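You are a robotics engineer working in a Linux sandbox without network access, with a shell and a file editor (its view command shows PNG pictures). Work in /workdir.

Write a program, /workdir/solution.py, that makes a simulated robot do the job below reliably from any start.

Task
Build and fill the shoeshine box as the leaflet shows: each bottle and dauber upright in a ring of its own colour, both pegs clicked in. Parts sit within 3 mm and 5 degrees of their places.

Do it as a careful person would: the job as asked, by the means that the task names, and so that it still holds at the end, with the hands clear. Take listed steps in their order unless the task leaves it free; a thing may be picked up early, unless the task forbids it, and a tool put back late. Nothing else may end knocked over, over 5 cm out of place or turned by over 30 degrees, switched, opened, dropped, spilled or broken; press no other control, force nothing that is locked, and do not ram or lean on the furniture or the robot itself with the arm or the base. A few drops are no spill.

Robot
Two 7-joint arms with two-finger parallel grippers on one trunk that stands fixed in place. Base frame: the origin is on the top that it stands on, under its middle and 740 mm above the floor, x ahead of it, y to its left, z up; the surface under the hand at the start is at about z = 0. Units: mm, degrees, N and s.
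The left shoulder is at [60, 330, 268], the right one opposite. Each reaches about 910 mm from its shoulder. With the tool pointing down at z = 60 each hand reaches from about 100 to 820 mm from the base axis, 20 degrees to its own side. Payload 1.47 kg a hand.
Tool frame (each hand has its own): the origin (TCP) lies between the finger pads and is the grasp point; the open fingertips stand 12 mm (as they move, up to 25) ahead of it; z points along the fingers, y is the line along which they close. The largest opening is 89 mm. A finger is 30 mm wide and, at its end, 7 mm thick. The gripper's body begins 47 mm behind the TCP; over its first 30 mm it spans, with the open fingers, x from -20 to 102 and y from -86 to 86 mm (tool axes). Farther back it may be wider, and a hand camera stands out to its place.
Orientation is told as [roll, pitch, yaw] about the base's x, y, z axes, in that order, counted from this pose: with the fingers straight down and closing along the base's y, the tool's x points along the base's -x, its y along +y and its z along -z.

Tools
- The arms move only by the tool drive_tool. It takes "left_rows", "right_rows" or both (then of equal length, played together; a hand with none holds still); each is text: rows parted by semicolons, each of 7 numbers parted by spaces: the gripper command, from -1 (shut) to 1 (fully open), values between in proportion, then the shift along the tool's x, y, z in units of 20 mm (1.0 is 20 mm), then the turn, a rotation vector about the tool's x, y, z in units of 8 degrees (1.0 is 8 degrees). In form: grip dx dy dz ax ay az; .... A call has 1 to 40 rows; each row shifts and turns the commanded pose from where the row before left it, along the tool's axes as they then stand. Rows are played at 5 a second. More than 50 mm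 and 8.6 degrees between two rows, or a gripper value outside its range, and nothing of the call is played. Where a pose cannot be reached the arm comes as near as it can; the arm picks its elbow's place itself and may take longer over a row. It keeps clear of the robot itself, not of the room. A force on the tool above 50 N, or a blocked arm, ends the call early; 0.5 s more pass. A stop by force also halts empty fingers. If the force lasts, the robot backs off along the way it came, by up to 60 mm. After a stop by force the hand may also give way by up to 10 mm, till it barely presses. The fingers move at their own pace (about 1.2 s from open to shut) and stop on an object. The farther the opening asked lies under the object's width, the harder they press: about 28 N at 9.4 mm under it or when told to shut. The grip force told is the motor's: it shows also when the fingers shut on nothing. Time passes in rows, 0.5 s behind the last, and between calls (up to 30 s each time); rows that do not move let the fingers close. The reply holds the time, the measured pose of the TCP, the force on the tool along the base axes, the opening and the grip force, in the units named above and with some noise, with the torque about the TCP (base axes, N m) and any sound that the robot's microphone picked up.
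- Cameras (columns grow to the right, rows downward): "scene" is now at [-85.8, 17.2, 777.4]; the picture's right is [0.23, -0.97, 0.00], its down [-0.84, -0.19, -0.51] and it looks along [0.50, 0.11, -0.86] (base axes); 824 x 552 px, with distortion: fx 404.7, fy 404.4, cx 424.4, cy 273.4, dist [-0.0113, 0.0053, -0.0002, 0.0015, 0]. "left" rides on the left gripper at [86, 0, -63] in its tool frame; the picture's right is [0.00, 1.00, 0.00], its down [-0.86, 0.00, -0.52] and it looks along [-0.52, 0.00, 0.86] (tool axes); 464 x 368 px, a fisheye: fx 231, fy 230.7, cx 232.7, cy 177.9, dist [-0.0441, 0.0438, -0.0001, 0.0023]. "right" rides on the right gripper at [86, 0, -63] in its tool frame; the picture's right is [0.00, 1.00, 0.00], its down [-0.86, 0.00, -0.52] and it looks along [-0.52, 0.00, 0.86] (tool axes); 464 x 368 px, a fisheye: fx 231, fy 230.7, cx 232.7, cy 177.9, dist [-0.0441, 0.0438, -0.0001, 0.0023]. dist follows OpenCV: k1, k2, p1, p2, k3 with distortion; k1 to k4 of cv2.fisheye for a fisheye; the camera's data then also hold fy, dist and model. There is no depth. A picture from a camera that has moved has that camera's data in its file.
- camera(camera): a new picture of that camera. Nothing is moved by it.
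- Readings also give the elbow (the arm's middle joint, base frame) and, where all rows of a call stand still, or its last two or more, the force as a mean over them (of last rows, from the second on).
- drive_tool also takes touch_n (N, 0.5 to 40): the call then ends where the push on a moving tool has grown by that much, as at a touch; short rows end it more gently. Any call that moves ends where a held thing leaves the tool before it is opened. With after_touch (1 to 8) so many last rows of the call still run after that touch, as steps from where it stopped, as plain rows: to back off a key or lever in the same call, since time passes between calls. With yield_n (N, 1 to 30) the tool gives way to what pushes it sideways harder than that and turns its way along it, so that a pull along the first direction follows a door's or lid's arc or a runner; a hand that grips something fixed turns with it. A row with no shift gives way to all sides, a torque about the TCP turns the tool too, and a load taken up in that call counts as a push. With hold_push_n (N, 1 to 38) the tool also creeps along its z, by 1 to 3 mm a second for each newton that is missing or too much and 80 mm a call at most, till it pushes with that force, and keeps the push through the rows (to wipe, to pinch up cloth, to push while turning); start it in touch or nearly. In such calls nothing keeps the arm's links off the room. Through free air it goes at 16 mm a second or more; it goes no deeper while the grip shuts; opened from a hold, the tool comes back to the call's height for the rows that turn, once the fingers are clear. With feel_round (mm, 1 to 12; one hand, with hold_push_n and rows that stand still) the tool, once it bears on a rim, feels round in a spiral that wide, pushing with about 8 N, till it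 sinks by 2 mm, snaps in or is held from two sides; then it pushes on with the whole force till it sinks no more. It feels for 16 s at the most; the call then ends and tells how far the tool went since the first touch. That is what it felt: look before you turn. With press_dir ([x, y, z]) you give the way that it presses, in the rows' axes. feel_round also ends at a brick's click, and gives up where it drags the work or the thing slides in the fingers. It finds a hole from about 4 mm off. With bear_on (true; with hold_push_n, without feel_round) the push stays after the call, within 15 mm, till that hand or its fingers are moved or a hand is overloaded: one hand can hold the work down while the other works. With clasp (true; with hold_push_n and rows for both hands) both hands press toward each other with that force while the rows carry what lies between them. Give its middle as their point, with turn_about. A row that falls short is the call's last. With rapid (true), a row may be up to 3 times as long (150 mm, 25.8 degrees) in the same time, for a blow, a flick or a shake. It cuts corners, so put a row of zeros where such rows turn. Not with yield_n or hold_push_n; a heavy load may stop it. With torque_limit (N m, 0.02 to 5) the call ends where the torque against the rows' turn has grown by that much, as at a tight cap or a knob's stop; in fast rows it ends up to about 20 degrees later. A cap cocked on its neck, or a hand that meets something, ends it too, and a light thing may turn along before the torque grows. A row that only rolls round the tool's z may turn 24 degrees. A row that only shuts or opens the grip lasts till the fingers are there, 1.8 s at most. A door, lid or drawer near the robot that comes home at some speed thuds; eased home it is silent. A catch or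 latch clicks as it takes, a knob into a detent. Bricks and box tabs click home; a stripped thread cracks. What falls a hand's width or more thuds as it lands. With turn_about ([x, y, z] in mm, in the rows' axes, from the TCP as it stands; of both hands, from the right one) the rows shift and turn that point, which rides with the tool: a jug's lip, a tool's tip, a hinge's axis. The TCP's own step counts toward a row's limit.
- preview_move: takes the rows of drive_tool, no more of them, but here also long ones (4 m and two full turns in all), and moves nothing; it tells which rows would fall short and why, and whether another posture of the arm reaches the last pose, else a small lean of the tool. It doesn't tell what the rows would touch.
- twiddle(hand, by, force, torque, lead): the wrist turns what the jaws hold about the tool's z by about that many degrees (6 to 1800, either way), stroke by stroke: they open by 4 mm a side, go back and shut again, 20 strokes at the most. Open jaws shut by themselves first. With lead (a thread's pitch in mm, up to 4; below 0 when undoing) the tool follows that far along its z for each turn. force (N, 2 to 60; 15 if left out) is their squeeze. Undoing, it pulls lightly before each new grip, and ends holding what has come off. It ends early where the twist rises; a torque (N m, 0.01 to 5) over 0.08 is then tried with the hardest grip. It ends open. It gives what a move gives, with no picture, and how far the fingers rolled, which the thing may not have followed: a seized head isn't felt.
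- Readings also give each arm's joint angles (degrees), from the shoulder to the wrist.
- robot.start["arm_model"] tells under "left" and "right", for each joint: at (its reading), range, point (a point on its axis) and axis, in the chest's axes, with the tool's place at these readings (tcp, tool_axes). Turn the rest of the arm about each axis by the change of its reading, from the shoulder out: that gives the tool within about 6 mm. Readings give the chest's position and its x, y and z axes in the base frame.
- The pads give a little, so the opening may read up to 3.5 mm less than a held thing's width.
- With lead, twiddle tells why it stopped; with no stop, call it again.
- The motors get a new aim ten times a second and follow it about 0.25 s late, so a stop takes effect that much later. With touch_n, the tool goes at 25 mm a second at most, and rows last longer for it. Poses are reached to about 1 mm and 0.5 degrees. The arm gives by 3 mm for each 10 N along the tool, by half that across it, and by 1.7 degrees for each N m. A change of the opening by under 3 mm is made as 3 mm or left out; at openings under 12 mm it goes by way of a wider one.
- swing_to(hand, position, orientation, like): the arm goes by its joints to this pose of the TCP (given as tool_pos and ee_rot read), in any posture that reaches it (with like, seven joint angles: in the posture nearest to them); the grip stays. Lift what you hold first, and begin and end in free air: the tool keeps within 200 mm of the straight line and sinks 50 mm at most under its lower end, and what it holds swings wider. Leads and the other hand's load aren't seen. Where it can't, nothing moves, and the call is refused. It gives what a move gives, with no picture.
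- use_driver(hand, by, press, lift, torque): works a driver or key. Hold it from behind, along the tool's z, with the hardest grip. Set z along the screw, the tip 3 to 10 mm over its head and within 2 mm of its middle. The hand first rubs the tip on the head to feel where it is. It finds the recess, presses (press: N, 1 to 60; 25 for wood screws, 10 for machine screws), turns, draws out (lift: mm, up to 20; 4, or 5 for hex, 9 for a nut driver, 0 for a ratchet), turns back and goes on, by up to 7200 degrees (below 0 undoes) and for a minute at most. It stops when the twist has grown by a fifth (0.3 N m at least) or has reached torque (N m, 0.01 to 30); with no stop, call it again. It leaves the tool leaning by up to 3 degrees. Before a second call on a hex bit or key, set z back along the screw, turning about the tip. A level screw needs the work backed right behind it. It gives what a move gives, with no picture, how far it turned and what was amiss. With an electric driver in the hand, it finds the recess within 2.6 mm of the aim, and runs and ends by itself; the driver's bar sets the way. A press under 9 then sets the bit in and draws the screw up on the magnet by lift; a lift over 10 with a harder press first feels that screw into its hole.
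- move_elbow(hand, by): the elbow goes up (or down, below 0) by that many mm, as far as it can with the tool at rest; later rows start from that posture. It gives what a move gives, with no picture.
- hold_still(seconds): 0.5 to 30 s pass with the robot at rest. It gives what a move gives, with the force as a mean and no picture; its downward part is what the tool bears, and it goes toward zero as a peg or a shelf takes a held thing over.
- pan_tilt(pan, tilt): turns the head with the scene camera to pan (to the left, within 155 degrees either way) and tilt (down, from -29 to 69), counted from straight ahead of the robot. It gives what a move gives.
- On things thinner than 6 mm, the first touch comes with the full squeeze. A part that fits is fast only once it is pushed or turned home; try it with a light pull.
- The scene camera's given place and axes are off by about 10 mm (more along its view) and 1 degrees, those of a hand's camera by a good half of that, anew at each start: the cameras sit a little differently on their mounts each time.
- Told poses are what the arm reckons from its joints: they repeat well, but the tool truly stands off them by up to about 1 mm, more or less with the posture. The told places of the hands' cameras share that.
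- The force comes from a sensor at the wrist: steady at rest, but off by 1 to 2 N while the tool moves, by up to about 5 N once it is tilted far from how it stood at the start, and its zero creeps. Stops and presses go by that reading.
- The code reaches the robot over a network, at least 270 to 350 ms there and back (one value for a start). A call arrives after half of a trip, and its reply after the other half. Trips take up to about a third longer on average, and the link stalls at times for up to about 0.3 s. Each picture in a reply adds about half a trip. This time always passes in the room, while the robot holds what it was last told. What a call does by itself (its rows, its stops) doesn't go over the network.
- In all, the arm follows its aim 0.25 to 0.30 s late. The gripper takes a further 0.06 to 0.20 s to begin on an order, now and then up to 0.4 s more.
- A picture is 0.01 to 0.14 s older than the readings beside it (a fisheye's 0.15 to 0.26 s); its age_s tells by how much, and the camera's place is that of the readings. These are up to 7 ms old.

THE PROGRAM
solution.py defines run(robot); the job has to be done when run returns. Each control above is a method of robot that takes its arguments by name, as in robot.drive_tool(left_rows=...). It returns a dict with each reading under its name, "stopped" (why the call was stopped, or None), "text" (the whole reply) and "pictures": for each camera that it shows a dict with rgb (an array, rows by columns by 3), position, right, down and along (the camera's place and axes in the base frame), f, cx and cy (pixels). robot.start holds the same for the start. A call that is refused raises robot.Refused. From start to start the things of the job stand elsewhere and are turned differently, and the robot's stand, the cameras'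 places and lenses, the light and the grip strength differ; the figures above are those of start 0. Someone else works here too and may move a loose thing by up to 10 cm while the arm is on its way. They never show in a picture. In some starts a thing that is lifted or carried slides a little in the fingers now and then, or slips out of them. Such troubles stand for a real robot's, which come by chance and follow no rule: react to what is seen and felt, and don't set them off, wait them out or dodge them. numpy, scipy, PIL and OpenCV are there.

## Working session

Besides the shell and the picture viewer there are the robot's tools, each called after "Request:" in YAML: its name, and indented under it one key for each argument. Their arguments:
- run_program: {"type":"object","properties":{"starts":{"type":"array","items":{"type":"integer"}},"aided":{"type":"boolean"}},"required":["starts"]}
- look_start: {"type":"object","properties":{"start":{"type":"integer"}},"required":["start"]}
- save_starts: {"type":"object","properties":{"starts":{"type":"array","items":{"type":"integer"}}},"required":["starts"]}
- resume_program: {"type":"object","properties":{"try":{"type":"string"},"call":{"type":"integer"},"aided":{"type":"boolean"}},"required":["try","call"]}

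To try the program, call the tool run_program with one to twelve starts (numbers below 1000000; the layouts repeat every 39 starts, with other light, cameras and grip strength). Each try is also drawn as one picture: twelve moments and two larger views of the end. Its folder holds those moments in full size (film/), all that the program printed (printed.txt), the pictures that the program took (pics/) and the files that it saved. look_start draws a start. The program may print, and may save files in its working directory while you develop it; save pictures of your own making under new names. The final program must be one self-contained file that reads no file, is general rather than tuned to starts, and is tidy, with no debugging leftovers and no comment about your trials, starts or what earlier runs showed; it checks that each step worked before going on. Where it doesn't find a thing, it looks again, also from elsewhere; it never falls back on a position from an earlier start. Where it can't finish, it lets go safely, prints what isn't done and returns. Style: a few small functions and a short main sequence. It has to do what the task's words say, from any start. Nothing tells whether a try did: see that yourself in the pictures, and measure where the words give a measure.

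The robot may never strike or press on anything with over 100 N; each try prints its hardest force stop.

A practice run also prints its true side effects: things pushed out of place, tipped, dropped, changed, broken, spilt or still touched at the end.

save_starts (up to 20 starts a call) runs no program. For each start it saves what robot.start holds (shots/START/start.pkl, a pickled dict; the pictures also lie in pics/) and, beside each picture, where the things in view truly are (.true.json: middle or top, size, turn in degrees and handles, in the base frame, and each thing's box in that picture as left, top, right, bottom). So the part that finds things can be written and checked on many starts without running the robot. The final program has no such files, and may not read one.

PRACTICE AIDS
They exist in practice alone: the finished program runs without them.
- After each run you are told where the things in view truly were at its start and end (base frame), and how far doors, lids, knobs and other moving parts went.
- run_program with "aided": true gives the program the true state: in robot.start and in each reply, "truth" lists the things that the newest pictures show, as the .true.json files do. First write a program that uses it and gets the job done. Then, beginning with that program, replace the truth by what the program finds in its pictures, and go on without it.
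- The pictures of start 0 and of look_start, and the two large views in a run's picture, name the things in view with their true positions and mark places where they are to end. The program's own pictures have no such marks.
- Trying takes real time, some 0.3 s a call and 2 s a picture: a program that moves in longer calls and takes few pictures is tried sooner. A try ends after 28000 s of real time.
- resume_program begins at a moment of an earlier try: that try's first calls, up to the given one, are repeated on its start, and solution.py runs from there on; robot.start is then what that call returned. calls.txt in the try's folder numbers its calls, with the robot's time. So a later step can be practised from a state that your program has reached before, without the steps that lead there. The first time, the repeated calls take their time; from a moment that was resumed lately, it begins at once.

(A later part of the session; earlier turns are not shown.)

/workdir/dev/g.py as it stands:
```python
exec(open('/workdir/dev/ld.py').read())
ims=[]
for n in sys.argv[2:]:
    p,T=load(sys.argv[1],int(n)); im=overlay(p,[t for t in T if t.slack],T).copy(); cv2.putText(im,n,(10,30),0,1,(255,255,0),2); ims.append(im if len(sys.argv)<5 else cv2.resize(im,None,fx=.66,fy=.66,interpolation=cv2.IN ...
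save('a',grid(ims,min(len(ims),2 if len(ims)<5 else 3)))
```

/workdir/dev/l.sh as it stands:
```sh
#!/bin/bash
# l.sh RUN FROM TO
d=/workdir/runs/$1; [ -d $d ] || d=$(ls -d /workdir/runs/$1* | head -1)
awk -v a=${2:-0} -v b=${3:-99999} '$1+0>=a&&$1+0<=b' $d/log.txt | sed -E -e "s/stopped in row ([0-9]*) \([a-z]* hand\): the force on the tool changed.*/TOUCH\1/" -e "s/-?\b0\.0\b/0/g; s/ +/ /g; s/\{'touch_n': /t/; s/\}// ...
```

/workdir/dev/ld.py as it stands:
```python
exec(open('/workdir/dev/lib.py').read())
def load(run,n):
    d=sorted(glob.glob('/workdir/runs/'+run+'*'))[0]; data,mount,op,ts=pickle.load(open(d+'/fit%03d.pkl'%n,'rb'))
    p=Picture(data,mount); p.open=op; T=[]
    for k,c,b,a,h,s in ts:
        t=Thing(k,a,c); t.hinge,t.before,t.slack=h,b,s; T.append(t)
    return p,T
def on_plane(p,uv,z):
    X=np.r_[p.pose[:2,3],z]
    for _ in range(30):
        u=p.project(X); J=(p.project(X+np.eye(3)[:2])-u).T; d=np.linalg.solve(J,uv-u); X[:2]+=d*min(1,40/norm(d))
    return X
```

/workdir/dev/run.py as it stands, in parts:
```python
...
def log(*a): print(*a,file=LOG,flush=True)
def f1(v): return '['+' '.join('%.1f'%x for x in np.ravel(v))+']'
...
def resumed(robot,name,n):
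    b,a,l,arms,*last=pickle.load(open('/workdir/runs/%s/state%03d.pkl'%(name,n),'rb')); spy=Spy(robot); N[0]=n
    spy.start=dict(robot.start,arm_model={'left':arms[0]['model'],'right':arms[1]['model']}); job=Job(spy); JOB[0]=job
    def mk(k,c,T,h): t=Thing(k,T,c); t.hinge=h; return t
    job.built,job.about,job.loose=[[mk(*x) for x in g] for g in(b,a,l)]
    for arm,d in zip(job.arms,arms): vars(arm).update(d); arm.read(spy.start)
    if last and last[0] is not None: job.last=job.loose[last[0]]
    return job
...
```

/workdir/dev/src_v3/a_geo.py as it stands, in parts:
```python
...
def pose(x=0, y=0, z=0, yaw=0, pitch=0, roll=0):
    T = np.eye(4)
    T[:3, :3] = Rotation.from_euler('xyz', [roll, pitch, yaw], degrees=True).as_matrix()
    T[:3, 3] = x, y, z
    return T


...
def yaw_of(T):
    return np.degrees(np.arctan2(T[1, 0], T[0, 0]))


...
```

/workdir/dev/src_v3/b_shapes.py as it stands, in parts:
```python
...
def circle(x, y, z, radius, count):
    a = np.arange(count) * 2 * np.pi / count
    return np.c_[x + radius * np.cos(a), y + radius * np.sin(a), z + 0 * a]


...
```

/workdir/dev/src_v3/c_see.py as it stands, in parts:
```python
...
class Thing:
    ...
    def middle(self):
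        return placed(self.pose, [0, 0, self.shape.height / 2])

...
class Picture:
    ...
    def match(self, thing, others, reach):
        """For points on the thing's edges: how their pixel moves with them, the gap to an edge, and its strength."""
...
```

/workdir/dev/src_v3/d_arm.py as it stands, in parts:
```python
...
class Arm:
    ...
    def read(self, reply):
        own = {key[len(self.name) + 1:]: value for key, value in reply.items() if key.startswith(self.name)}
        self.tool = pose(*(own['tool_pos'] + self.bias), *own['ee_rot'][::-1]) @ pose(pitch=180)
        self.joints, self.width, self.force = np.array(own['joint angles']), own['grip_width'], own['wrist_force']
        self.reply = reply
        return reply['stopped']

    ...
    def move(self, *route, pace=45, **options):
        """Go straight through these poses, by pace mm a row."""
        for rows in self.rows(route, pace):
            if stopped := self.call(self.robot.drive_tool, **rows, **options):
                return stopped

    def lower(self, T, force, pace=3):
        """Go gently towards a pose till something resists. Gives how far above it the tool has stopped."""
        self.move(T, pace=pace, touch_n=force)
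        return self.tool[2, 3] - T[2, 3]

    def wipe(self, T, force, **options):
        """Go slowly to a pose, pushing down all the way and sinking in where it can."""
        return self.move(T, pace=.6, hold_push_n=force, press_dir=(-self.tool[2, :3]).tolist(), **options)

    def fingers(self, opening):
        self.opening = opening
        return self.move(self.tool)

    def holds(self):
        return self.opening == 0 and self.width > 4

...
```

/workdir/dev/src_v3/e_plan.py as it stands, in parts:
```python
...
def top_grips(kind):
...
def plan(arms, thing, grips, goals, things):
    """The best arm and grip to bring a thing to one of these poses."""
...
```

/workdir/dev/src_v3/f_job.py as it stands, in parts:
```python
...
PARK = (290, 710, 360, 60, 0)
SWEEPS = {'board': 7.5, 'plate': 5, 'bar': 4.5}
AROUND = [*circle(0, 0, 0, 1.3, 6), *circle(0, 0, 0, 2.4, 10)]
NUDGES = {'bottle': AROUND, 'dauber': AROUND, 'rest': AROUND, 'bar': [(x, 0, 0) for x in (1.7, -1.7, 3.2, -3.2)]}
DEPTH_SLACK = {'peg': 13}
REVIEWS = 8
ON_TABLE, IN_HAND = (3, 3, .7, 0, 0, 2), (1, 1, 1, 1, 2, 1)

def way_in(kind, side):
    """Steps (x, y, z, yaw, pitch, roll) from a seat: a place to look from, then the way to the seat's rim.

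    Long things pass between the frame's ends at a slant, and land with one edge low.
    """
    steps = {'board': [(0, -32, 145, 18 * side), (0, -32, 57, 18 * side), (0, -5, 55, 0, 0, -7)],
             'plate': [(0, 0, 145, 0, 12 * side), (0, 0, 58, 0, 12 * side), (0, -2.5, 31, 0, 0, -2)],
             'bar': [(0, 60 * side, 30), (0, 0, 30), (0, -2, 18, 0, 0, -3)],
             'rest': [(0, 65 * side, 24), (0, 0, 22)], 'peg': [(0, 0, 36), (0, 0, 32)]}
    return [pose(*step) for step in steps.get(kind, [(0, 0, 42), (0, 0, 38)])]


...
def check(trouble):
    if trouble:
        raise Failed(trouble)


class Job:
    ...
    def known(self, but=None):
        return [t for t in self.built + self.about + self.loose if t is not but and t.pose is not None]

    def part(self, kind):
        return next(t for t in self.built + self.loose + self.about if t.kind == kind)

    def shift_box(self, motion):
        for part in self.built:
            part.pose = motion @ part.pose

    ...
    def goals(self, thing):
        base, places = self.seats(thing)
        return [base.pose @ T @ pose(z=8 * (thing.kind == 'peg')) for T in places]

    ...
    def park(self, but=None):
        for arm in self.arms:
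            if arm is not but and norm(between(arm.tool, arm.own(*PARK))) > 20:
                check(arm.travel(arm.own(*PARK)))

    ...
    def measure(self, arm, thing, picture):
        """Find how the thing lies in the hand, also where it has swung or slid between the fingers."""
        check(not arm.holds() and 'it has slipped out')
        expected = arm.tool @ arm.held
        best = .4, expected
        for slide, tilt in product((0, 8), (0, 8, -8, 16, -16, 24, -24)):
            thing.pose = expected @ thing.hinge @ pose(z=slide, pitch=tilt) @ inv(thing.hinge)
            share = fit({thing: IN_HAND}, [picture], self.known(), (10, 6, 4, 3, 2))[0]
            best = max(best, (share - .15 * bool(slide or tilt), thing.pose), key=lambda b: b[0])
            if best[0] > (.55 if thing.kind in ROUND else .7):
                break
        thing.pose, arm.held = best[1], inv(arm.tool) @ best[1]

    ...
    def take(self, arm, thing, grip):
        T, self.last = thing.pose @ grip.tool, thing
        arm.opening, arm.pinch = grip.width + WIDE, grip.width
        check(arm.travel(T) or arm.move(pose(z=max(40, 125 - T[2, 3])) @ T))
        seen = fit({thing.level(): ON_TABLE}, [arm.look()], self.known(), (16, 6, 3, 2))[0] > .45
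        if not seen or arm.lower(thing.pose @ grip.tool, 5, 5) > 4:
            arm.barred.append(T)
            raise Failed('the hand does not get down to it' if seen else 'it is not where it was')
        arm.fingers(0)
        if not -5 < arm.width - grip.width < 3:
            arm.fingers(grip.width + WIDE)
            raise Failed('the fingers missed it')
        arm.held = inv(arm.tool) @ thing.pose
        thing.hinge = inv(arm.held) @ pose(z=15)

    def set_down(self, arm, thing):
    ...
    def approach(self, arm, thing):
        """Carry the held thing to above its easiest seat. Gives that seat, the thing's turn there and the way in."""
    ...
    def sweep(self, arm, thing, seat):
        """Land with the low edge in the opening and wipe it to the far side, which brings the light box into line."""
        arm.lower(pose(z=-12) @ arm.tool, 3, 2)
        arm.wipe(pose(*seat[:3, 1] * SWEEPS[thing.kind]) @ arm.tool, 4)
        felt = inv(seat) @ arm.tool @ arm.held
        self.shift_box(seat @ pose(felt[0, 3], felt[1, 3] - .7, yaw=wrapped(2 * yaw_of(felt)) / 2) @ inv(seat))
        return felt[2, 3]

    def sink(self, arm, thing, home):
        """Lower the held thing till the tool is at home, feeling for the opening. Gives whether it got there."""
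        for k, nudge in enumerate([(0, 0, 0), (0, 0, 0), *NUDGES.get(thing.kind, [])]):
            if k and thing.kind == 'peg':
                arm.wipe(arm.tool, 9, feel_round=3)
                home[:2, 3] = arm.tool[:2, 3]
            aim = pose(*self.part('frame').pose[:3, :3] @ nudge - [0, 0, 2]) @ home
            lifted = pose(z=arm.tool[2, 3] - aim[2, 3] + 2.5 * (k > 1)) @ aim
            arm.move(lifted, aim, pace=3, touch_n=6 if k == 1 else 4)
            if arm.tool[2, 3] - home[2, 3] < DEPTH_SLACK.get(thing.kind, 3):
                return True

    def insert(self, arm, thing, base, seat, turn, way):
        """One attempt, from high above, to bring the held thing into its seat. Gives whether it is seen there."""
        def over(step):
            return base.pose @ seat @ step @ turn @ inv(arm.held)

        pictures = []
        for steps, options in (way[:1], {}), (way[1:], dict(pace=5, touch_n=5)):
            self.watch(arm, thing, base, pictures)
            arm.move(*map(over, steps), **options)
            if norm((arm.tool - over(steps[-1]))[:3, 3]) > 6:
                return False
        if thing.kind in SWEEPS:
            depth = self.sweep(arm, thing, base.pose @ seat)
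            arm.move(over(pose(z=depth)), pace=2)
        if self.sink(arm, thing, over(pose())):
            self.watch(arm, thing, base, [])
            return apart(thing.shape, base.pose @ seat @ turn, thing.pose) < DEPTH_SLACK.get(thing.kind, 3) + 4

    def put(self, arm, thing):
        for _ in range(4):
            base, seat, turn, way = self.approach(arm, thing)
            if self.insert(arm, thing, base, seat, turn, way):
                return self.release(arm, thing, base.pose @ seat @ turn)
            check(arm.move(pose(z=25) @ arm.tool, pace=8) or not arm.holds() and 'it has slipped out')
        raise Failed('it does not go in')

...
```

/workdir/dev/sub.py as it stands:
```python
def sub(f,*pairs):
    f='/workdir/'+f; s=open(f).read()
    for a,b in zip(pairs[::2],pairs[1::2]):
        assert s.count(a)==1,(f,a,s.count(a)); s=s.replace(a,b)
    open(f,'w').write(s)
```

```bash
cd /workdir; W=130 dev/l.sh 029_start16 297 347; echo; W=150 dev/l.sh 029_start16 425 459
```

```text
 298 fit1 black dauber [0.8 0.5 0.1 0 0 0] q0.81 err[0.9 0 0.1] tilt0/0
 299 l t5 z82.5 F [0.3 0 0.9] M [0.05, 0, -0.02] w 33.6 
 299 lower -0.3
 300 fingers 0 -> 18.0 
300 put left black dauber
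 306 fit1 black dauber [2.8 0.2 2.7 0.4 1.8 -0.2] q0.59 err[-0.2 -2.3 3.0] tilt2/1
 306 fit1 plate [-1.6 1.4 -0.1 0 0 0] q1.00 err[0.2 0.7 0.4] 0.5
 308 fit1 black dauber [0.6 -0.1 0.8 0 -0.4 0] q0.57 err[-0.4 -2.0 1.3] tilt0/1
 308 fit2 plate [-0.2 -0.1 -0.2 0 0 0] q0.94 err[0.2 0.9 0.1] 0.5
 309 l t5 z138.1 F [0.5 0.2 0.4] M [-0.07, 0.08, 0.01] w 17.6 
 310 l t4 z134.6 F [0 0.1 1.0] M [0, 0.06, 0.02] w 17.6 TOUCH4
 311 l t6 z134.2 F [0.3 0.1 1.6] M [-0.02, 0.1, 0.04] w 17.6 TOUCH3
 312 l t4 z134.3 F [0.7 0.1 1.6] M [-0.05, 0.13, 0.05] w 17.6 TOUCH4
 313 l t4 z134.7 F [0.4 -0.3 1.2] M [0.01, 0.1, 0.04] w 17.6 TOUCH4
 314 l t4 z134.0 F [0.4 -0.3 1.2] M [-0.01, 0.13, 0.05] w 17.6 TOUCH4
 315 l t4 z134.0 F [0.4 -0.3 1.7] M [0.01, 0.12, 0.05] w 17.6 TOUCH4
 316 l t4 z133.9 F [0.4 0 1.4] M [-0.05, 0.1, 0.03] w 17.6 TOUCH4
 317 l t4 z134.4 F [0.4 -0.3 1.3] M [0, 0.09, 0.04] w 17.6 TOUCH4
 318 l t4 z134.3 F [0 0.1 1.1] M [-0.02, 0.07, 0.01] w 17.6 TOUCH5
 319 l t4 z134.1 F [0.3 -0.4 1.5] M [-0.05, 0.06, 0.02] w 17.6 TOUCH4
 320 l t4 z134.6 F [0.2 0.4 1.7] M [-0.05, 0.09, 0.01] w 17.6 TOUCH4
 321 l t4 z133.8 F [0.5 0.1 1.8] M [-0.07, 0.11, 0.02] w 17.6 TOUCH5
 322 l t4 z133.7 F [0.3 -0.2 1.5] M [0.01, 0.07, 0.02] w 17.6 TOUCH4
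 323 l t4 z133.7 F [0.1 0 1.3] M [-0.03, 0.07, 0.02] w 17.6 TOUCH5
 324 l t4 z133.6 F [0.2 -0.4 1.6] M [-0.01, 0.1, 0.04] w 17.6 TOUCH4
 325 l t4 z134.2 F [0.2 -0.2 1.6] M [-0.03, 0.1, 0.04] w 17.6 TOUCH5
 326 l t4 z134.6 F [0.1 -0.1 2.0] M [-0.06, 0.12, 0.04] w 17.6 TOUCH5
 327 l t4 z134.0 F [0.5 0.1 1.8] M [-0.05, 0.1, 0.04] w 17.6 TOUCH5
327 insert None [-2.1 -2.8 34.4 -0.1 0.1 0]
 334 fit1 black dauber [1.1 0.1 2.3 -0.2 -4.3 0.1] q0.61 err[-1.6 -2.0 3.0] tilt4/6
 334 fit1 plate [0.4 0.6 -0.1 0 0 0] q1.00 err[0.7 0.5 0.1] 0.5
 336 fit1 black dauber [0.9 -0.1 1.8 -0.1 -1.8 0] q0.63 err[-1.1 -1.2 1.4] tilt2/2
 336 fit2 plate [-0.1 -0.2 0.1 0 0 -0.1] q0.90 err[0.5 0.6 0.1] 0.4
 337 l t5 z142.8 F [0.5 0.2 1.0] M [-0.09, 0.12, 0.02] w 17.6 
 338 l t4 z123.7 F [0.4 0.1 1.9] M [-0.06, 0.14, 0.02] w 17.6 TOUCH10
 339 l t6 z106.8 F [0.2 -0.2 1.9] M [0.04, 0.12, 0.03] w 17.6 TOUCH8
 340 fit1 black dauber [-0.3 0.1 0.8 0 -0.1 0] q0.67 err[-0.1 -0.6 1.1] tilt0/1
 340 fit1 plate [-0.3 -0.1 0.2 0 0 -0.1] q0.86 err[0.5 0 0.3] 0.3
340 insert True [0.9 0.1 1.3 -0.1 -0.2 0.3]
 341 fingers 25.2 -> 25.6 
347 take right bar [366.4 -321.6 47.5] twist82 lean0 w14

 425 fit1 peg [-0.4 -2.7 0 0 0 0] q0.48 err[-0.3 -0.7 -0.5] tilt0/0
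 426 r t5 z57.9 F [0 0 -0.9] M [-0.01, 0.03, -0.02] w 34.0 
 426 lower 0.7
 427 fingers 0 -> 18.0 
427 put right peg
 432 right hand would fall short: row 6, 7, 8 (row 6: the arm would meet the other arm; short by 20.0 mm and 0 degrees; no clear posture reaches the l
 436 right hand would fall short: row 6, 7, 8 (row 6: the arm would meet the other arm; short by 26.0 mm and 0 degrees; no clear posture reaches the l
 440 right hand would fall short: row 6, 7, 8 (row 6: the arm would meet the other arm; short by 27.0 mm and 0 degrees; no clear posture reaches the l
 446 fit1 peg [0.7 0.3 0.5 -0.2 0.5 -0.1] q0.89 err[-0.2 -0.4 1.2] tilt1/1
 446 fit1 bar [-0.4 -0.6 0 0 0 -0.4] q0.88 err[-1.2 -0.6 -1.0] 0.3
 448 fit1 peg [0 0 0 0.2 0.1 0.1] q0.62 err[-0.4 -0.8 1.8] tilt0/1
 448 fit2 bar [-0.2 -0.6 -0.1 0 0 0.2] q0.81 err[-0.5 -0.8 -1.0] 0.5
 449 r t5 z212.7 F [0.4 -0.2 -0.8] M [0.04, 0.08, 0] w 17.6 
 450 r t4 z199.9 F [0.6 -0.4 -0.3] M [0, 0.11, 0.01] w 17.6 TOUCH8
 451 {'stopped': 'stopped in row 1 (right hand): it sank and bears again, or is held from two sides; the commanded pose is now the measured one', 't':
 451 r {'hold_push_n': 9, 'feel_round': 3 z192.0 F [0.9 0.4 0.1] M [0.03, 0.12, 0.03] w 17.6 stopped in row 1 (right hand): it sank and bears again, o
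 452 r t6 z192.0 F [0.7 0.2 -0.1] M [0.01, 0.12, 0.02] w 17.6 TOUCH4
 453 fit1 peg [0.1 -0.1 0.1 0.1 -0.1 0] q0.72 err[-0.5 -0.5 0.9] tilt0/1
 453 fit1 bar [-0.3 -0.3 0 0 0 0.1] q0.92 err[-0.3 -1.1 -1.1] 0.6
453 insert True [-0.4 1.0 11.4 -0.3 0.4 0.2]
 454 fingers 25.8 -> 25.6 
 456 fingers 0 -> 0 
 458 r t32 z190.5 F [0.3 -1.0 0.8] M [0, 0.11, 0.01] w 0 {'heard': 'snap'} stopped in row 14 (right hand): the force on the tool passed its limit at 5
 458 lower 30.5
459 take right rest [458.9 -172.3 24.0] twist-113 lean-0 w57
```

```bash
cd /workdir; python3 dev/g.py 029_start16 306 308 334 336
```

```text
(no output)
```

View /workdir/v/a.png

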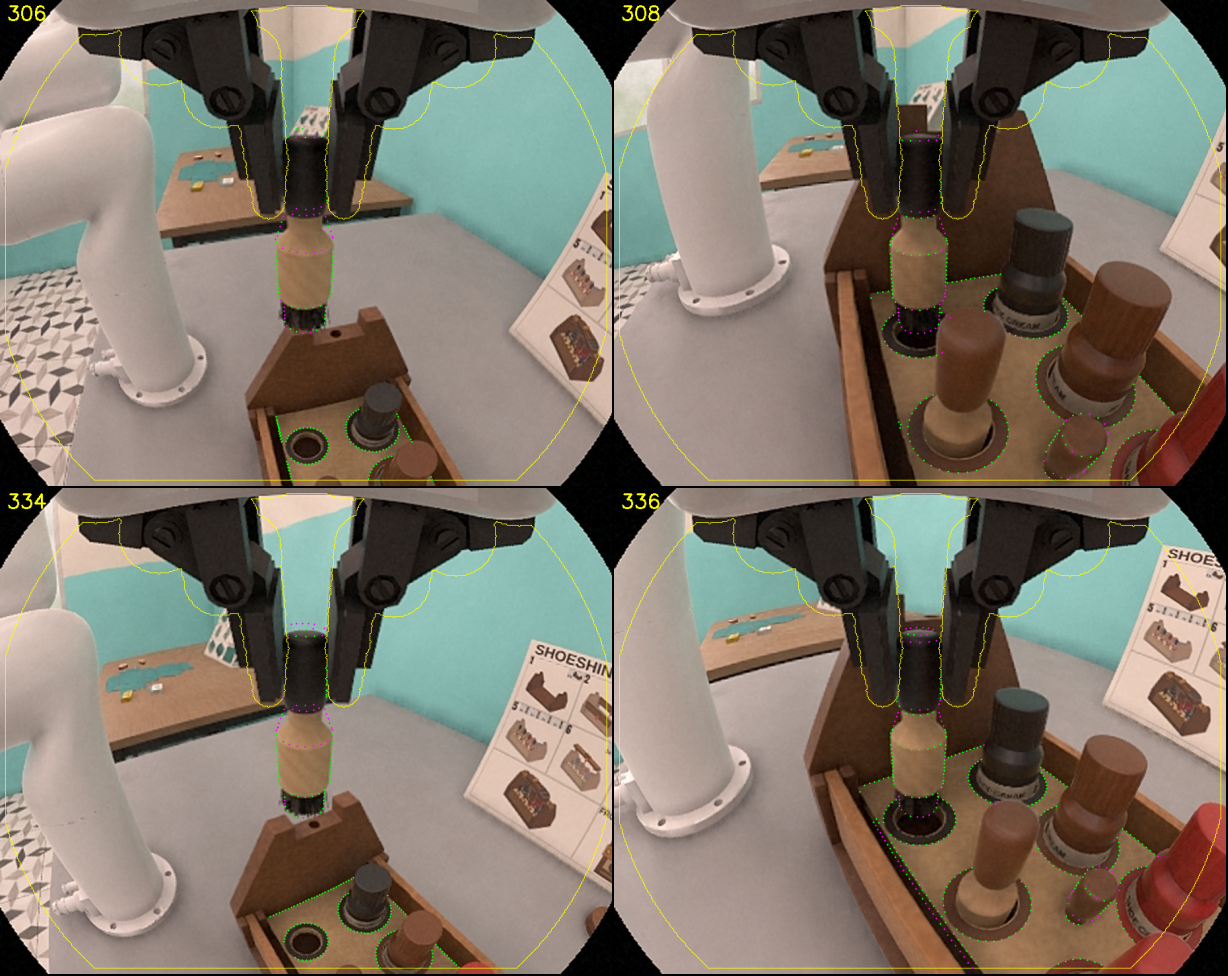

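```bash
cd /workdir; cat dev/lib.py; cat > dev/h2.py <<'EOF'
exec(open('/workdir/dev/ld.py').read())
import re
from multiprocessing import Pool
cases=[]
for f in sorted(glob.glob('/workdir/runs/029*/log.txt')):
    held=None; seen=set()
    for l in open(f):
        m=re.match(r'(\d+) (put|set_down|hand_over) (left|right) (.*)',l)
        if m: held=m.group(4).strip()
        if re.match(r'\d+ (take|review)',l): held=None
        m=re.match(r'\s+(\d+) fit1 (.*?) \[(.*?)\] q(\S+) err\[(.*?)\](.*)',l)
        if m and held and m.group(2)==held and m.group(1) not in seen:
            seen.add(m.group(1)); cases.append((f.split('/')[-2],int(m.group(1)),held,np.array(m.group(5).split(),float)))
def one(c):
    run,n,name,err=c; p,T=load(run,n); t=[t for t in T if str(t)==name and t.slack==(1,1,1,1,2,1)][0]
    t.pose=t.before; q0=fit({t:(1,1,1,1,2,1)},[p],T,(10,6,4,3,2))[0]; truth=t.middle()-err; out=[]
    H=t.before@t.hinge; lean=np.degrees(np.arctan2(-H[2,0],-H[2,2])); t.hinge=t.hinge@pose(pitch=lean)
    for sl,re_ in ((.7,1,4,1,2,1),(10,6,4,3,2)),((.5,1,4,1,1,1),(10,6,4,3,2)),((.3,1,4,.5,1,.5),(10,6,6,4,3,2)):
        t.pose=t.before; q=fit({t:sl},[p],T,re_)[0]; out.append(np.r_[t.middle()-truth,q])
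    return np.array([np.r_[err,q0],*out])
if __name__=='__main__':
    R=Pool(4).map(one,cases)
    for k in 'board','plate','bottle','dauber','bar','peg','rest':
        A=np.array([r for r,c in zip(R,cases) if c[2].endswith(k)]); print(k,len(A),'xy rms',np.sqrt((A[...,:2]**2).sum(2).mean(0)).round(2),'z',np.sqrt((A[...,2]**2).mean(0)).round(2),'q',A[...,3].mean(0).round(2),'minq',A[...,3].min(0).round(2))
    for r,c in zip(R,cases):
        if abs(r[:,:3]).max()>3: print(c[:3],*[x.round(1) for x in r])
EOF
nproc; python3 dev/h2.py
```

```text
import pickle,glob,time,sys,os
for _f in sorted(glob.glob('/workdir/src/*.py')): exec(compile(open(_f).read(),_f,'exec'))
np.set_printoptions(precision=2,suppress=True,linewidth=170)
def save(name,rgb): cv2.imwrite('/workdir/v/'+name+'.png',np.ascontiguousarray(rgb[...,::-1]))
def grid(ims,n):
    h=max(i.shape[0] for i in ims); w=max(i.shape[1] for i in ims)
    ims=[np.pad(i if i.ndim==3 else np.dstack([i]*3),((0,h-i.shape[0]+2),(0,w-i.shape[1]+2),(0,0))) for i in ims]
    while len(ims)%n: ims.append(np.zeros_like(ims[0]))
    return np.vstack([np.hstack(ims[k:k+n]) for k in range(0,len(ims),n)])
KIND={'shoeshine frame':'frame','side board':'board','cream bottle':'bottle','cream dauber':'dauber','hole plate':'plate','top bar':'bar','footrest':'rest','lock peg':'peg'}
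def from_truth(ts):
    return [Thing(KIND[t['name']],pose(*t['centre'][:2],t['foot_top_z'][0],t['yaw'])) for t in ts if t['name'] in KIND]
def layout(i):
    sys.path.insert(0,'/workdir'); import truth; return from_truth(truth.things(i%39))
def overlay(p,things,others=(),s=2,mask=True):
    im=cv2.resize((255*(p.rgb/255.)**.8).astype(np.uint8),None,fx=s,fy=s,interpolation=cv2.INTER_CUBIC)
    if mask:
        c,_=cv2.findContours(cv2.resize(p.open,None,fx=s,fy=s,interpolation=0),cv2.RETR_LIST,cv2.CHAIN_APPROX_NONE); cv2.drawContours(im,c,-1,(255,255,0),1)
    for t in things:
        X,g,gap,st=p.match(t,{*things,*others},2)
        for u,a,b in zip(p.project(X),gap,st):
            cv2.circle(im,tuple(((u+.5)*s-.5).round().astype(int)),1,(0,255,0) if b>.2 and abs(a)<1 else (255,0,255),-1)
    return im[::-1,::-1]
def layout(i):
    import json; ts=[]
    for c in('scene','left','right'):
        for t in json.load(open(f'/workdir/shots/{i%39}/pics/000_{c}.true.json'))['things']:
            if not any(o['centre']==t['centre'] for o in ts): ts.append(t)
    T=from_truth(ts)
    for k in('bottle','dauber'):
        for t,c in zip([t for t in T if t.kind==k],('black','brown','red','blue')): t.colour=c
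    return T
SURVEYS=sorted(glob.glob('/workdir/runs/01[01]_start*/survey.pkl'))
def num(f): return int(f.split('start')[1].split('/')[0])
2
board 32 xy rms [1.8  1.8  1.78 1.75] z [3.12 2.43 2.9  3.02] q [0.87 0.89 0.89 0.88] minq [0.66 0.66 0.67 0.68]
plate 12 xy rms [1.31 1.31 1.31 1.31] z [0.73 0.73 0.73 0.73] q [0.94 0.94 0.94 0.94] minq [0.9 0.9 0.9 0.9]
bottle 50 xy rms [1.34 1.31 1.28 1.27] z [1.02 1.02 0.96 0.92] q [0.66 0.67 0.66 0.66] minq [0.35 0.36 0.36 0.36]
dauber 50 xy rms [1.41 1.42 1.44 1.46] z [1.15 1.12 1.1  1.12] q [0.61 0.62 0.61 0.61] minq [0.26 0.26 0.24 0.24]
bar 20 xy rms [1.64 1.65 1.64 1.63] z [0.8  0.87 0.86 0.86] q [0.81 0.81 0.81 0.81] minq [0.74 0.71 0.71 0.71]
peg 24 xy rms [1.84 1.83 1.81 1.8 ] z [0.72 0.63 0.63 0.65] q [0.81 0.81 0.8  0.79] minq [0.62 0.59 0.59 0.59]
rest 12 xy rms [2.1 2.1 2.1 2.1] z [0.47 0.47 0.47 0.47] q [0.85 0.85 0.84 0.85] minq [0.77 0.77 0.77 0.76]
('029_start1', 65, 'board') [-1.2 -2.1 -7.9  0.9] [-0.7 -2.2 -3.2  0.8] [-1.  -2.2 -6.6  0.9] [-1.  -2.2 -6.4  0.8]
('029_start1', 67, 'board') [-0.3 -2.  -8.2  0.8] [ 0.1 -2.1 -3.9  0.8] [ 0.  -2.1 -4.4  0.8] [-0.2 -2.1 -7.3  0.8]
('029_start1', 80, 'board') [-0.1 -2.3 -7.7  0.8] [ 0.2 -2.1 -3.6  0.8] [ 0.  -2.2 -6.6  0.8] [-0.1 -2.  -7.3  0.9]
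('029_start1', 82, 'board') [-0.2 -2.1 -7.3  0.7] [ 0.  -2.  -5.2  0.8] [-0.1 -2.1 -7.1  0.9] [-0.  -2.2 -6.   0.7]
('029_start1', 88, 'board') [-0.1 -2.6 -7.   0.9] [-0.2 -3.  -0.6  1. ] [-0.2 -3.  -0.6  1. ] [-0.2 -3.  -0.8  1. ]
('029_start1', 182, 'black bottle') [-1.5 -0.3  3.2  0.7] [-0.  -0.5  0.7  0.8] [ 0.  -0.6  0.6  0.8] [ 0.1 -0.6  0.5  0.8]
('029_start1', 381, 'peg') [-1.8 -3.  -0.6  0.8] [-1.8 -3.  -0.6  0.8] [-1.8 -3.  -0.6  0.8] [-1.8 -3.  -0.7  0.8]
('029_start1', 407, 'peg') [ 0.1 -3.4  0.5  0.9] [ 0.1 -3.3  0.6  0.9] [ 0.1 -3.2  0.6  0.9] [ 0.1 -3.1  0.7  0.9]
('029_start1', 436, 'rest') [-0.  -3.4  1.   0.8] [-0.  -3.4  1.   0.8] [-0.  -3.4  1.   0.8] [-0.  -3.4  1.   0.8]
('029_start1', 438, 'rest') [-0.6 -3.2  0.3  0.8] [-0.6 -3.2  0.3  0.8] [-0.6 -3.2  0.3  0.8] [-0.6 -3.2  0.3  0.8]
('029_start1', 446, 'rest') [-0.6 -3.1  0.4  0.9] [-0.6 -3.1  0.4  0.9] [-0.5 -3.1  0.4  0.8] [-0.4 -3.1  0.5  0.9]
('029_start12', 76, 'board') [ 1.7 -0.5 -1.3  0.8] [ 1.7 -0.7 -5.3  0.9] [ 1.6 -0.5 -5.3  0.9] [ 1.7 -0.4 -5.2  0.9]
('029_start12', 78, 'board') [ 1.6  0.4 -2.2  0.8] [ 1.6  0.1 -6.3  0.9] [ 1.6  0.3 -5.5  0.9] [ 1.6  0.2 -5.2  0.9]
('029_start16', 78, 'board') [-0.7 -2.8 -0.7  0.9] [-0.6 -2.8 -3.8  0.9] [-0.7 -2.3 -4.4  0.8] [-0.7 -2.3 -4.3  0.8]
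('029_start16', 94, 'board') [-0.7 -2.1 -1.4  1. ] [-0.6 -2.  -3.3  0.9] [-0.7 -1.8 -3.4  0.9] [-0.7 -1.8 -3.4  0.9]
('029_start16', 103, 'board') [-1.1 -1.7 -2.   1. ] [-1.  -1.6 -3.1  1. ] [-1.1 -1.8 -2.2  1. ] [-1.1 -1.8 -2.2  1. ]
('029_start16', 334, 'black dauber') [-1.6 -2.   3.   0.6] [-2.1 -2.7  1.7  0.6] [-2.5 -3.1  2.   0.6] [-2.6 -3.2  2.   0.6]
('029_start19', 295, 'blue dauber') [0.9 0.1 3.  0.5] [ 1.3 -0.1  4.4  0.5] [ 1.4 -0.2  4.4  0.5] [ 1.4 -0.2  4.5  0.5]
```

```bash
cd /workdir; cat dev/sub.py; cat > /tmp/e.py <<'EOF'
exec(open('/workdir/dev/sub.py').read())
sub('d_arm','''    def wipe(self, T, force, **options):
        """Go slowly to a pose, pushing down all the way and sinking in where it can."""
        return self.move(T, pace=.6, hold_push_n=force,''','''    def wipe(self, *route, force=4, **options):
        """Go slowly through these poses, pushing down all the way and sinking in where it can."""
        return self.move(*route, pace=.6, hold_push_n=force,''')
sub('f_job',"SWEEPS = {'board': 7.5, 'plate': 5, 'bar': 4.5}","SWEEPS = {'board': 9.5, 'plate': 5, 'bar': 4.5}",
"""AROUND = [*circle(0, 0, 0, 1.3, 6), *circle(0, 0, 0, 2.4, 10)]
NUDGES = {'bottle': AROUND, 'dauber': AROUND, 'rest': AROUND, 'bar': [(x, 0, 0) for x in (1.7, -1.7, 3.2, -3.2)]}
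""","""WIGGLES = [(4, (2.5, 0, 0)), (5, (0, 1.2, 0)), (8, (1, .7, 0))]
NUDGES = [(0, 0, 0), *circle(0, 0, 0, 1.3, 6), *circle(0, 0, 0, 2.6, 8)]
""",
"ON_TABLE, IN_HAND = (3, 3, .7, 0, 0, 2), (1, 1, 1, 1, 2, 1)","ON_TABLE, IN_HAND, EDGE_ON = (3, 3, .7, 0, 0, 2), (.7, 1, 4, 1, 2, 1), (.3, 1, .3, .5, .3, 1)",
"[(0, -32, 145, 18 * side), (0, -32, 57, 18 * side), (0, -5, 55, 0, 0, -7)]","[(0, -32, 145, 18 * side), (0, -32, 65, 18 * side), (0, -7, 63, 0, 0, -7)]",
'''        """Find how the thing lies in the hand, also where it has swung or slid between the fingers."""
        check(not arm.holds() and 'it has slipped out')
        expected = arm.tool @ arm.held
        best = .4, expected
''','''        """Find how the thing lies in the hand, also where it has slid down or swung between the fingers."""
        check(not arm.holds() and 'it has slipped out')
        slack, enough = (EDGE_ON, .4) if thing.kind == 'board' else (IN_HAND, .55 if thing.kind in ROUND else .7)
        thing.hinge = inv(arm.held) @ pose(z=15, pitch=np.degrees(np.arctan2(-arm.tool[2, 0], -arm.tool[2, 2])))
        expected = arm.tool @ arm.held
        best = .4, expected
''',
"fit({thing: IN_HAND}, [picture]","fit({thing: slack}, [picture]",
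"if best[0] > (.55 if thing.kind in ROUND else .7):","if best[0] > enough:",
"""        arm.held = inv(arm.tool) @ thing.pose
        thing.hinge = inv(arm.held) @ pose(z=15)
""","""        arm.held = inv(arm.tool) @ thing.pose
""",
"""        arm.lower(pose(z=-12) @ arm.tool, 3, 2)
        arm.wipe(pose(*seat[:3, 1] * SWEEPS[thing.kind]) @ arm.tool, 4)
""","""        arm.wipe(*[arm.tool] * 8, pose(*seat[:3, 1] * SWEEPS[thing.kind]) @ arm.tool)
""")
s=open('/workdir/src/f_job.py').read()
a=s.index('    def sink(self'); b=s.index('    def insert(self')
s=s[:a]+'''    def sink(self, arm, thing, home):
        """Lower the held thing till the tool is at home, feeling for the opening. Gives whether it got there."""
        def aside(shift):
            return pose(*self.part('frame').pose[:3, :3] @ shift)

        aim = pose(z=-2) @ home
        arm.lower(aim, 4)
        for attempt in WIGGLES if thing.kind in SWEEPS else [3, 4] if thing.kind == 'peg' else NUDGES:
            if arm.tool[2, 3] - home[2, 3] < DEPTH_SLACK.get(thing.kind, 3):
                break
            if thing.kind in SWEEPS:
                force, shift = attempt
                arm.wipe(aside(shift) @ arm.tool, inv(aside(shift)) @ arm.tool, *[arm.tool] * 5, force=force)
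            elif thing.kind == 'peg':
                arm.wipe(arm.tool, force=9, feel_round=attempt)
                arm.lower(pose(z=aim[2, 3] - arm.tool[2, 3]) @ arm.tool, 6)
            else:
                lifted = pose(z=arm.tool[2, 3] - aim[2, 3] + 3) @ aim
                arm.move(pose(z=3) @ arm.tool, aside(attempt) @ lifted, aside(attempt) @ aim, pace=3.5, touch_n=5)
        return arm.tool[2, 3] - home[2, 3] < DEPTH_SLACK.get(thing.kind, 3)

'''+s[b:]
open('/workdir/src/f_job.py','w').write(s)
EOF
python3 /tmp/e.py; ls runs/029_start16/state* | tr '\n' ' '; head -80 runs/029_start16/calls.txt | tail -14 | cut -c1-150
```

```text
def sub(f,*pairs):
    f='/workdir/'+f; s=open(f).read()
    for a,b in zip(pairs[::2],pairs[1::2]):
        assert s.count(a)==1,(f,a,s.count(a)); s=s.replace(a,b)
    open(f,'w').write(s)
runs/029_start16/state038.pkl runs/029_start16/state046.pkl runs/029_start16/state063.pkl runs/029_start16/state071.pkl runs/029_start16/state105.pkl runs/029_start16/state118.pkl runs/029_start16/state133.pkl runs/029_start16/state141.pkl runs/029_start16/state154.pkl runs/029_start16/state162.pkl runs/029_start16/state175.pkl runs/029_start16/state182.pkl runs/029_start16/state194.pkl runs/029_start16/state201.pkl runs/029_start16/state215.pkl runs/029_start16/state223.pkl runs/029_start16/state237.pkl runs/029_start16/state245.pkl runs/029_start16/state259.pkl runs/029_start16/state272.pkl runs/029_start16/state286.pkl runs/029_start16/state300.pkl runs/029_start16/state342.pkl runs/029_start16/state355.pkl runs/029_start16/state391.pkl runs/029_start16/state399.pkl runs/029_start16/state419.pkl runs/029_start16/state427.pkl runs/029_start16/state459.pkl runs/029_start16/state467.pkl runs/029_start16/state480.pkl 67 133.7 s drive_tool
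68 135.5 s drive_tool
69 135.8 s camera
70 139.6 s drive_tool
71 141.3 s drive_tool
72 143.4 s drive_tool
73 144.8 s drive_tool
74 148.7 s swing_to
75 149.9 s swing_to
76 150.3 s preview_move
77 151.7 s drive_tool
78 152.0 s camera
79 153.6 s drive_tool
80 153.8 s cameraTraceback (most recent call last):
  File "/tmp/e.py", line 2, in <module>
    sub('d_arm','''    def wipe(self, T, force, **options):
    ~~~^^^^^^^^^^^^^^^^^^^^^^^^^^^^^^^^^^^^^^^^^^^^^^^^^^^^
            """Go slowly to a pose, pushing down all the way and sinking in where it can."""
            ^^^^^^^^^^^^^^^^^^^^^^^^^^^^^^^^^^^^^^^^^^^^^^^^^^^^^^^^^^^^^^^^^^^^^^^^^^^^^^^^
            return self.move(T, pace=.6, hold_push_n=force,''','''    def wipe(self, *route, force=4, **options):
            ^^^^^^^^^^^^^^^^^^^^^^^^^^^^^^^^^^^^^^^^^^^^^^^^^^^^^^^^^^^^^^^^^^^^^^^^^^^^^^^^^^^^^^^^^^^^^^^^^^^^^
            """Go slowly through these poses, pushing down all the way and sinking in where it can."""
            ^^^^^^^^^^^^^^^^^^^^^^^^^^^^^^^^^^^^^^^^^^^^^^^^^^^^^^^^^^^^^^^^^^^^^^^^^^^^^^^^^^^^^^^^^^
            return self.move(*route, pace=.6, hold_push_n=force,''')
            ^^^^^^^^^^^^^^^^^^^^^^^^^^^^^^^^^^^^^^^^^^^^^^^^^^^^^^^^
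  File "<string>", line 2, in sub
FileNotFoundError: [Errno 2] No such file or directory: '/workdir/d_arm'
```

```bash
cd /workdir; sed -i "s#sub('d_arm'#sub('src/d_arm.py'#; s#sub('f_job'#sub('src/f_job.py'#" /tmp/e.py; python3 /tmp/e.py; cat >> dev/run.py <<'EOF'
def bench(robot,name,n,count,size=(1.5,1.5,.5),seed=0,job=None):
    job=job or resumed(robot,name,n); arm=[a for a in job.arms if a.holds()][0]; thing=job.last; rng=np.random.default_rng(seed); w=Job.watch; res=[]
    def watch(s,arm,thing,base,pictures):
        w(s,arm,thing,base,pictures)
        if len(pictures)==2:
            e=rng.choice([-1,1],3)*size*rng.uniform(.5,1,3); F=s.part('frame').pose; F=pose(*arm.tool[:2,3],0,yaw_of(F)); s.shift_box(F@pose(e[0],e[1],yaw=e[2])@inv(F)); log(N[0],'INJECT',f1(e))
    Job.watch=watch
    for k in range(count):
        n0=N[0]; ok=job.insert(arm,thing,*job.approach(arm,thing)); res.append((bool(ok),n0)); arm.move(pose(z=55)@arm.tool,pace=8)
    Job.watch=w; print(thing,res); return job,arm,thing
EOF
cat > solution.py <<'EOF'
exec(open('/workdir/dev/run.py').read())
def run(robot):
    job,arm,thing=bench(robot,'029_start16',71,10)
    job.put(arm,thing)
    p=job.part('plate'); b=plan(job.arms,p,top_grips('plate'),job.goals(p),job.known()); job.park(but=b.arm); job.take(*b[1:])
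    bench(robot,0,0,8,job=job)
EOF
```

```text
(no output)
```

Request:
resume_program:
  try: "029_start16"
  call: 71
  aided: true

```text
start 16: the program crashed; ended at 461 s after 144 calls; force stops 0; side effects: shine side is still touched; picture: runs/030_start16/film.png
truly, at the start (base frame, mm): shoeshine frame middle [229.0, 73.0, 75.0], turned -95.0 degrees; side board middle [240.0, -290.0, 31.0], turned -90.0 degrees; side board middle [290.0, -290.0, 31.0], turned -90.0 degrees; cream bottle middle [245.0, 561.0, 44.0], turned 162.0 degrees; cream dauber middle [108.0, 409.0, 43.0], turned 65.0 degrees; cream bottle middle [365.0, 86.0, 44.0], turned -87.0 degrees; cream dauber middle [231.0, 315.0, 43.0], turned -173.0 degrees; cream bottle middle [247.0, 431.0, 44.0], turned 71.0 degrees; cream dauber middle [497.0, 20.0, 43.0], turned 137.0 degrees; cream bottle middle [169.0, 291.0, 44.0], turned -9.0 degrees; cream dauber middle [457.0, 142.0, 43.0], turned 118.0 degrees; hole plate middle [430.0, 339.0, 16.0], turned -77.0 degrees; top bar middle [367.0, -322.0, 19.0], turned -97.0 degrees; footrest middle [465.0, -152.0, 14.0], turned 88.0 degrees; lock peg middle [593.0, -250.0, 21.0], turned -114.0 degrees; lock peg middle [512.0, -302.0, 21.0], turned -144.0 degrees
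truly, at the end (base frame, mm): shoeshine frame middle [239.0, 76.0, 75.0], turned -98.0 degrees; side board middle [268.0, 69.0, 174.0], turned 103.0 degrees; side board middle [171.0, 86.0, 38.0], turned -98.0 degrees; cream bottle middle [245.0, 561.0, 44.0], turned 162.0 degrees; cream dauber middle [108.0, 409.0, 43.0], turned 65.0 degrees; cream bottle middle [365.0, 86.0, 44.0], turned -87.0 degrees; cream dauber middle [231.0, 315.0, 43.0], turned -173.0 degrees; cream bottle middle [247.0, 431.0, 44.0], turned 71.0 degrees; cream dauber middle [497.0, 20.0, 43.0], turned 137.0 degrees; cream bottle middle [169.0, 291.0, 44.0], turned -9.0 degrees; cream dauber middle [457.0, 142.0, 43.0], turned 118.0 degrees; hole plate middle [430.0, 339.0, 16.0], turned -77.0 degrees; top bar middle [367.0, -322.0, 19.0], turned -97.0 degrees; footrest middle [465.0, -152.0, 14.0], turned 88.0 degrees; lock peg middle [593.0, -250.0, 21.0], turned -114.0 degrees; lock peg middle [512.0, -302.0, 21.0], turned -144.0 degrees
Traceback (most recent call last):
  File "solution.py", line 3, in run
    job,arm,thing=bench(robot,'029_start16',71,10)
                  ~~~~~^^^^^^^^^^^^^^^^^^^^^^^^^^^
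  File "<string>", line 113, in bench
  File "<string>", line 85, in insert
  File "/workdir/src/f_job.py", line 290, in insert
    self.watch(arm, thing, base, pictures)
    ~~~~~~~~~~^^^^^^^^^^^^^^^^^^^^^^^^^^^^
  File "<string>", line 108, in watch
  File "/workdir/src/f_job.py", line 175, in watch
    check(len(pictures) == 2 and share < .35 and 'the box is not seen')
    ~~~~~^^^^^^^^^^^^^^^^^^^^^^^^^^^^^^^^^^^^^^^^^^^^^^^^^^^^^^^^^^^^^^
  File "/workdir/src/f_job.py", line 34, in check
    raise Failed(trouble)
<run_path>.Failed: the box is not seen
```

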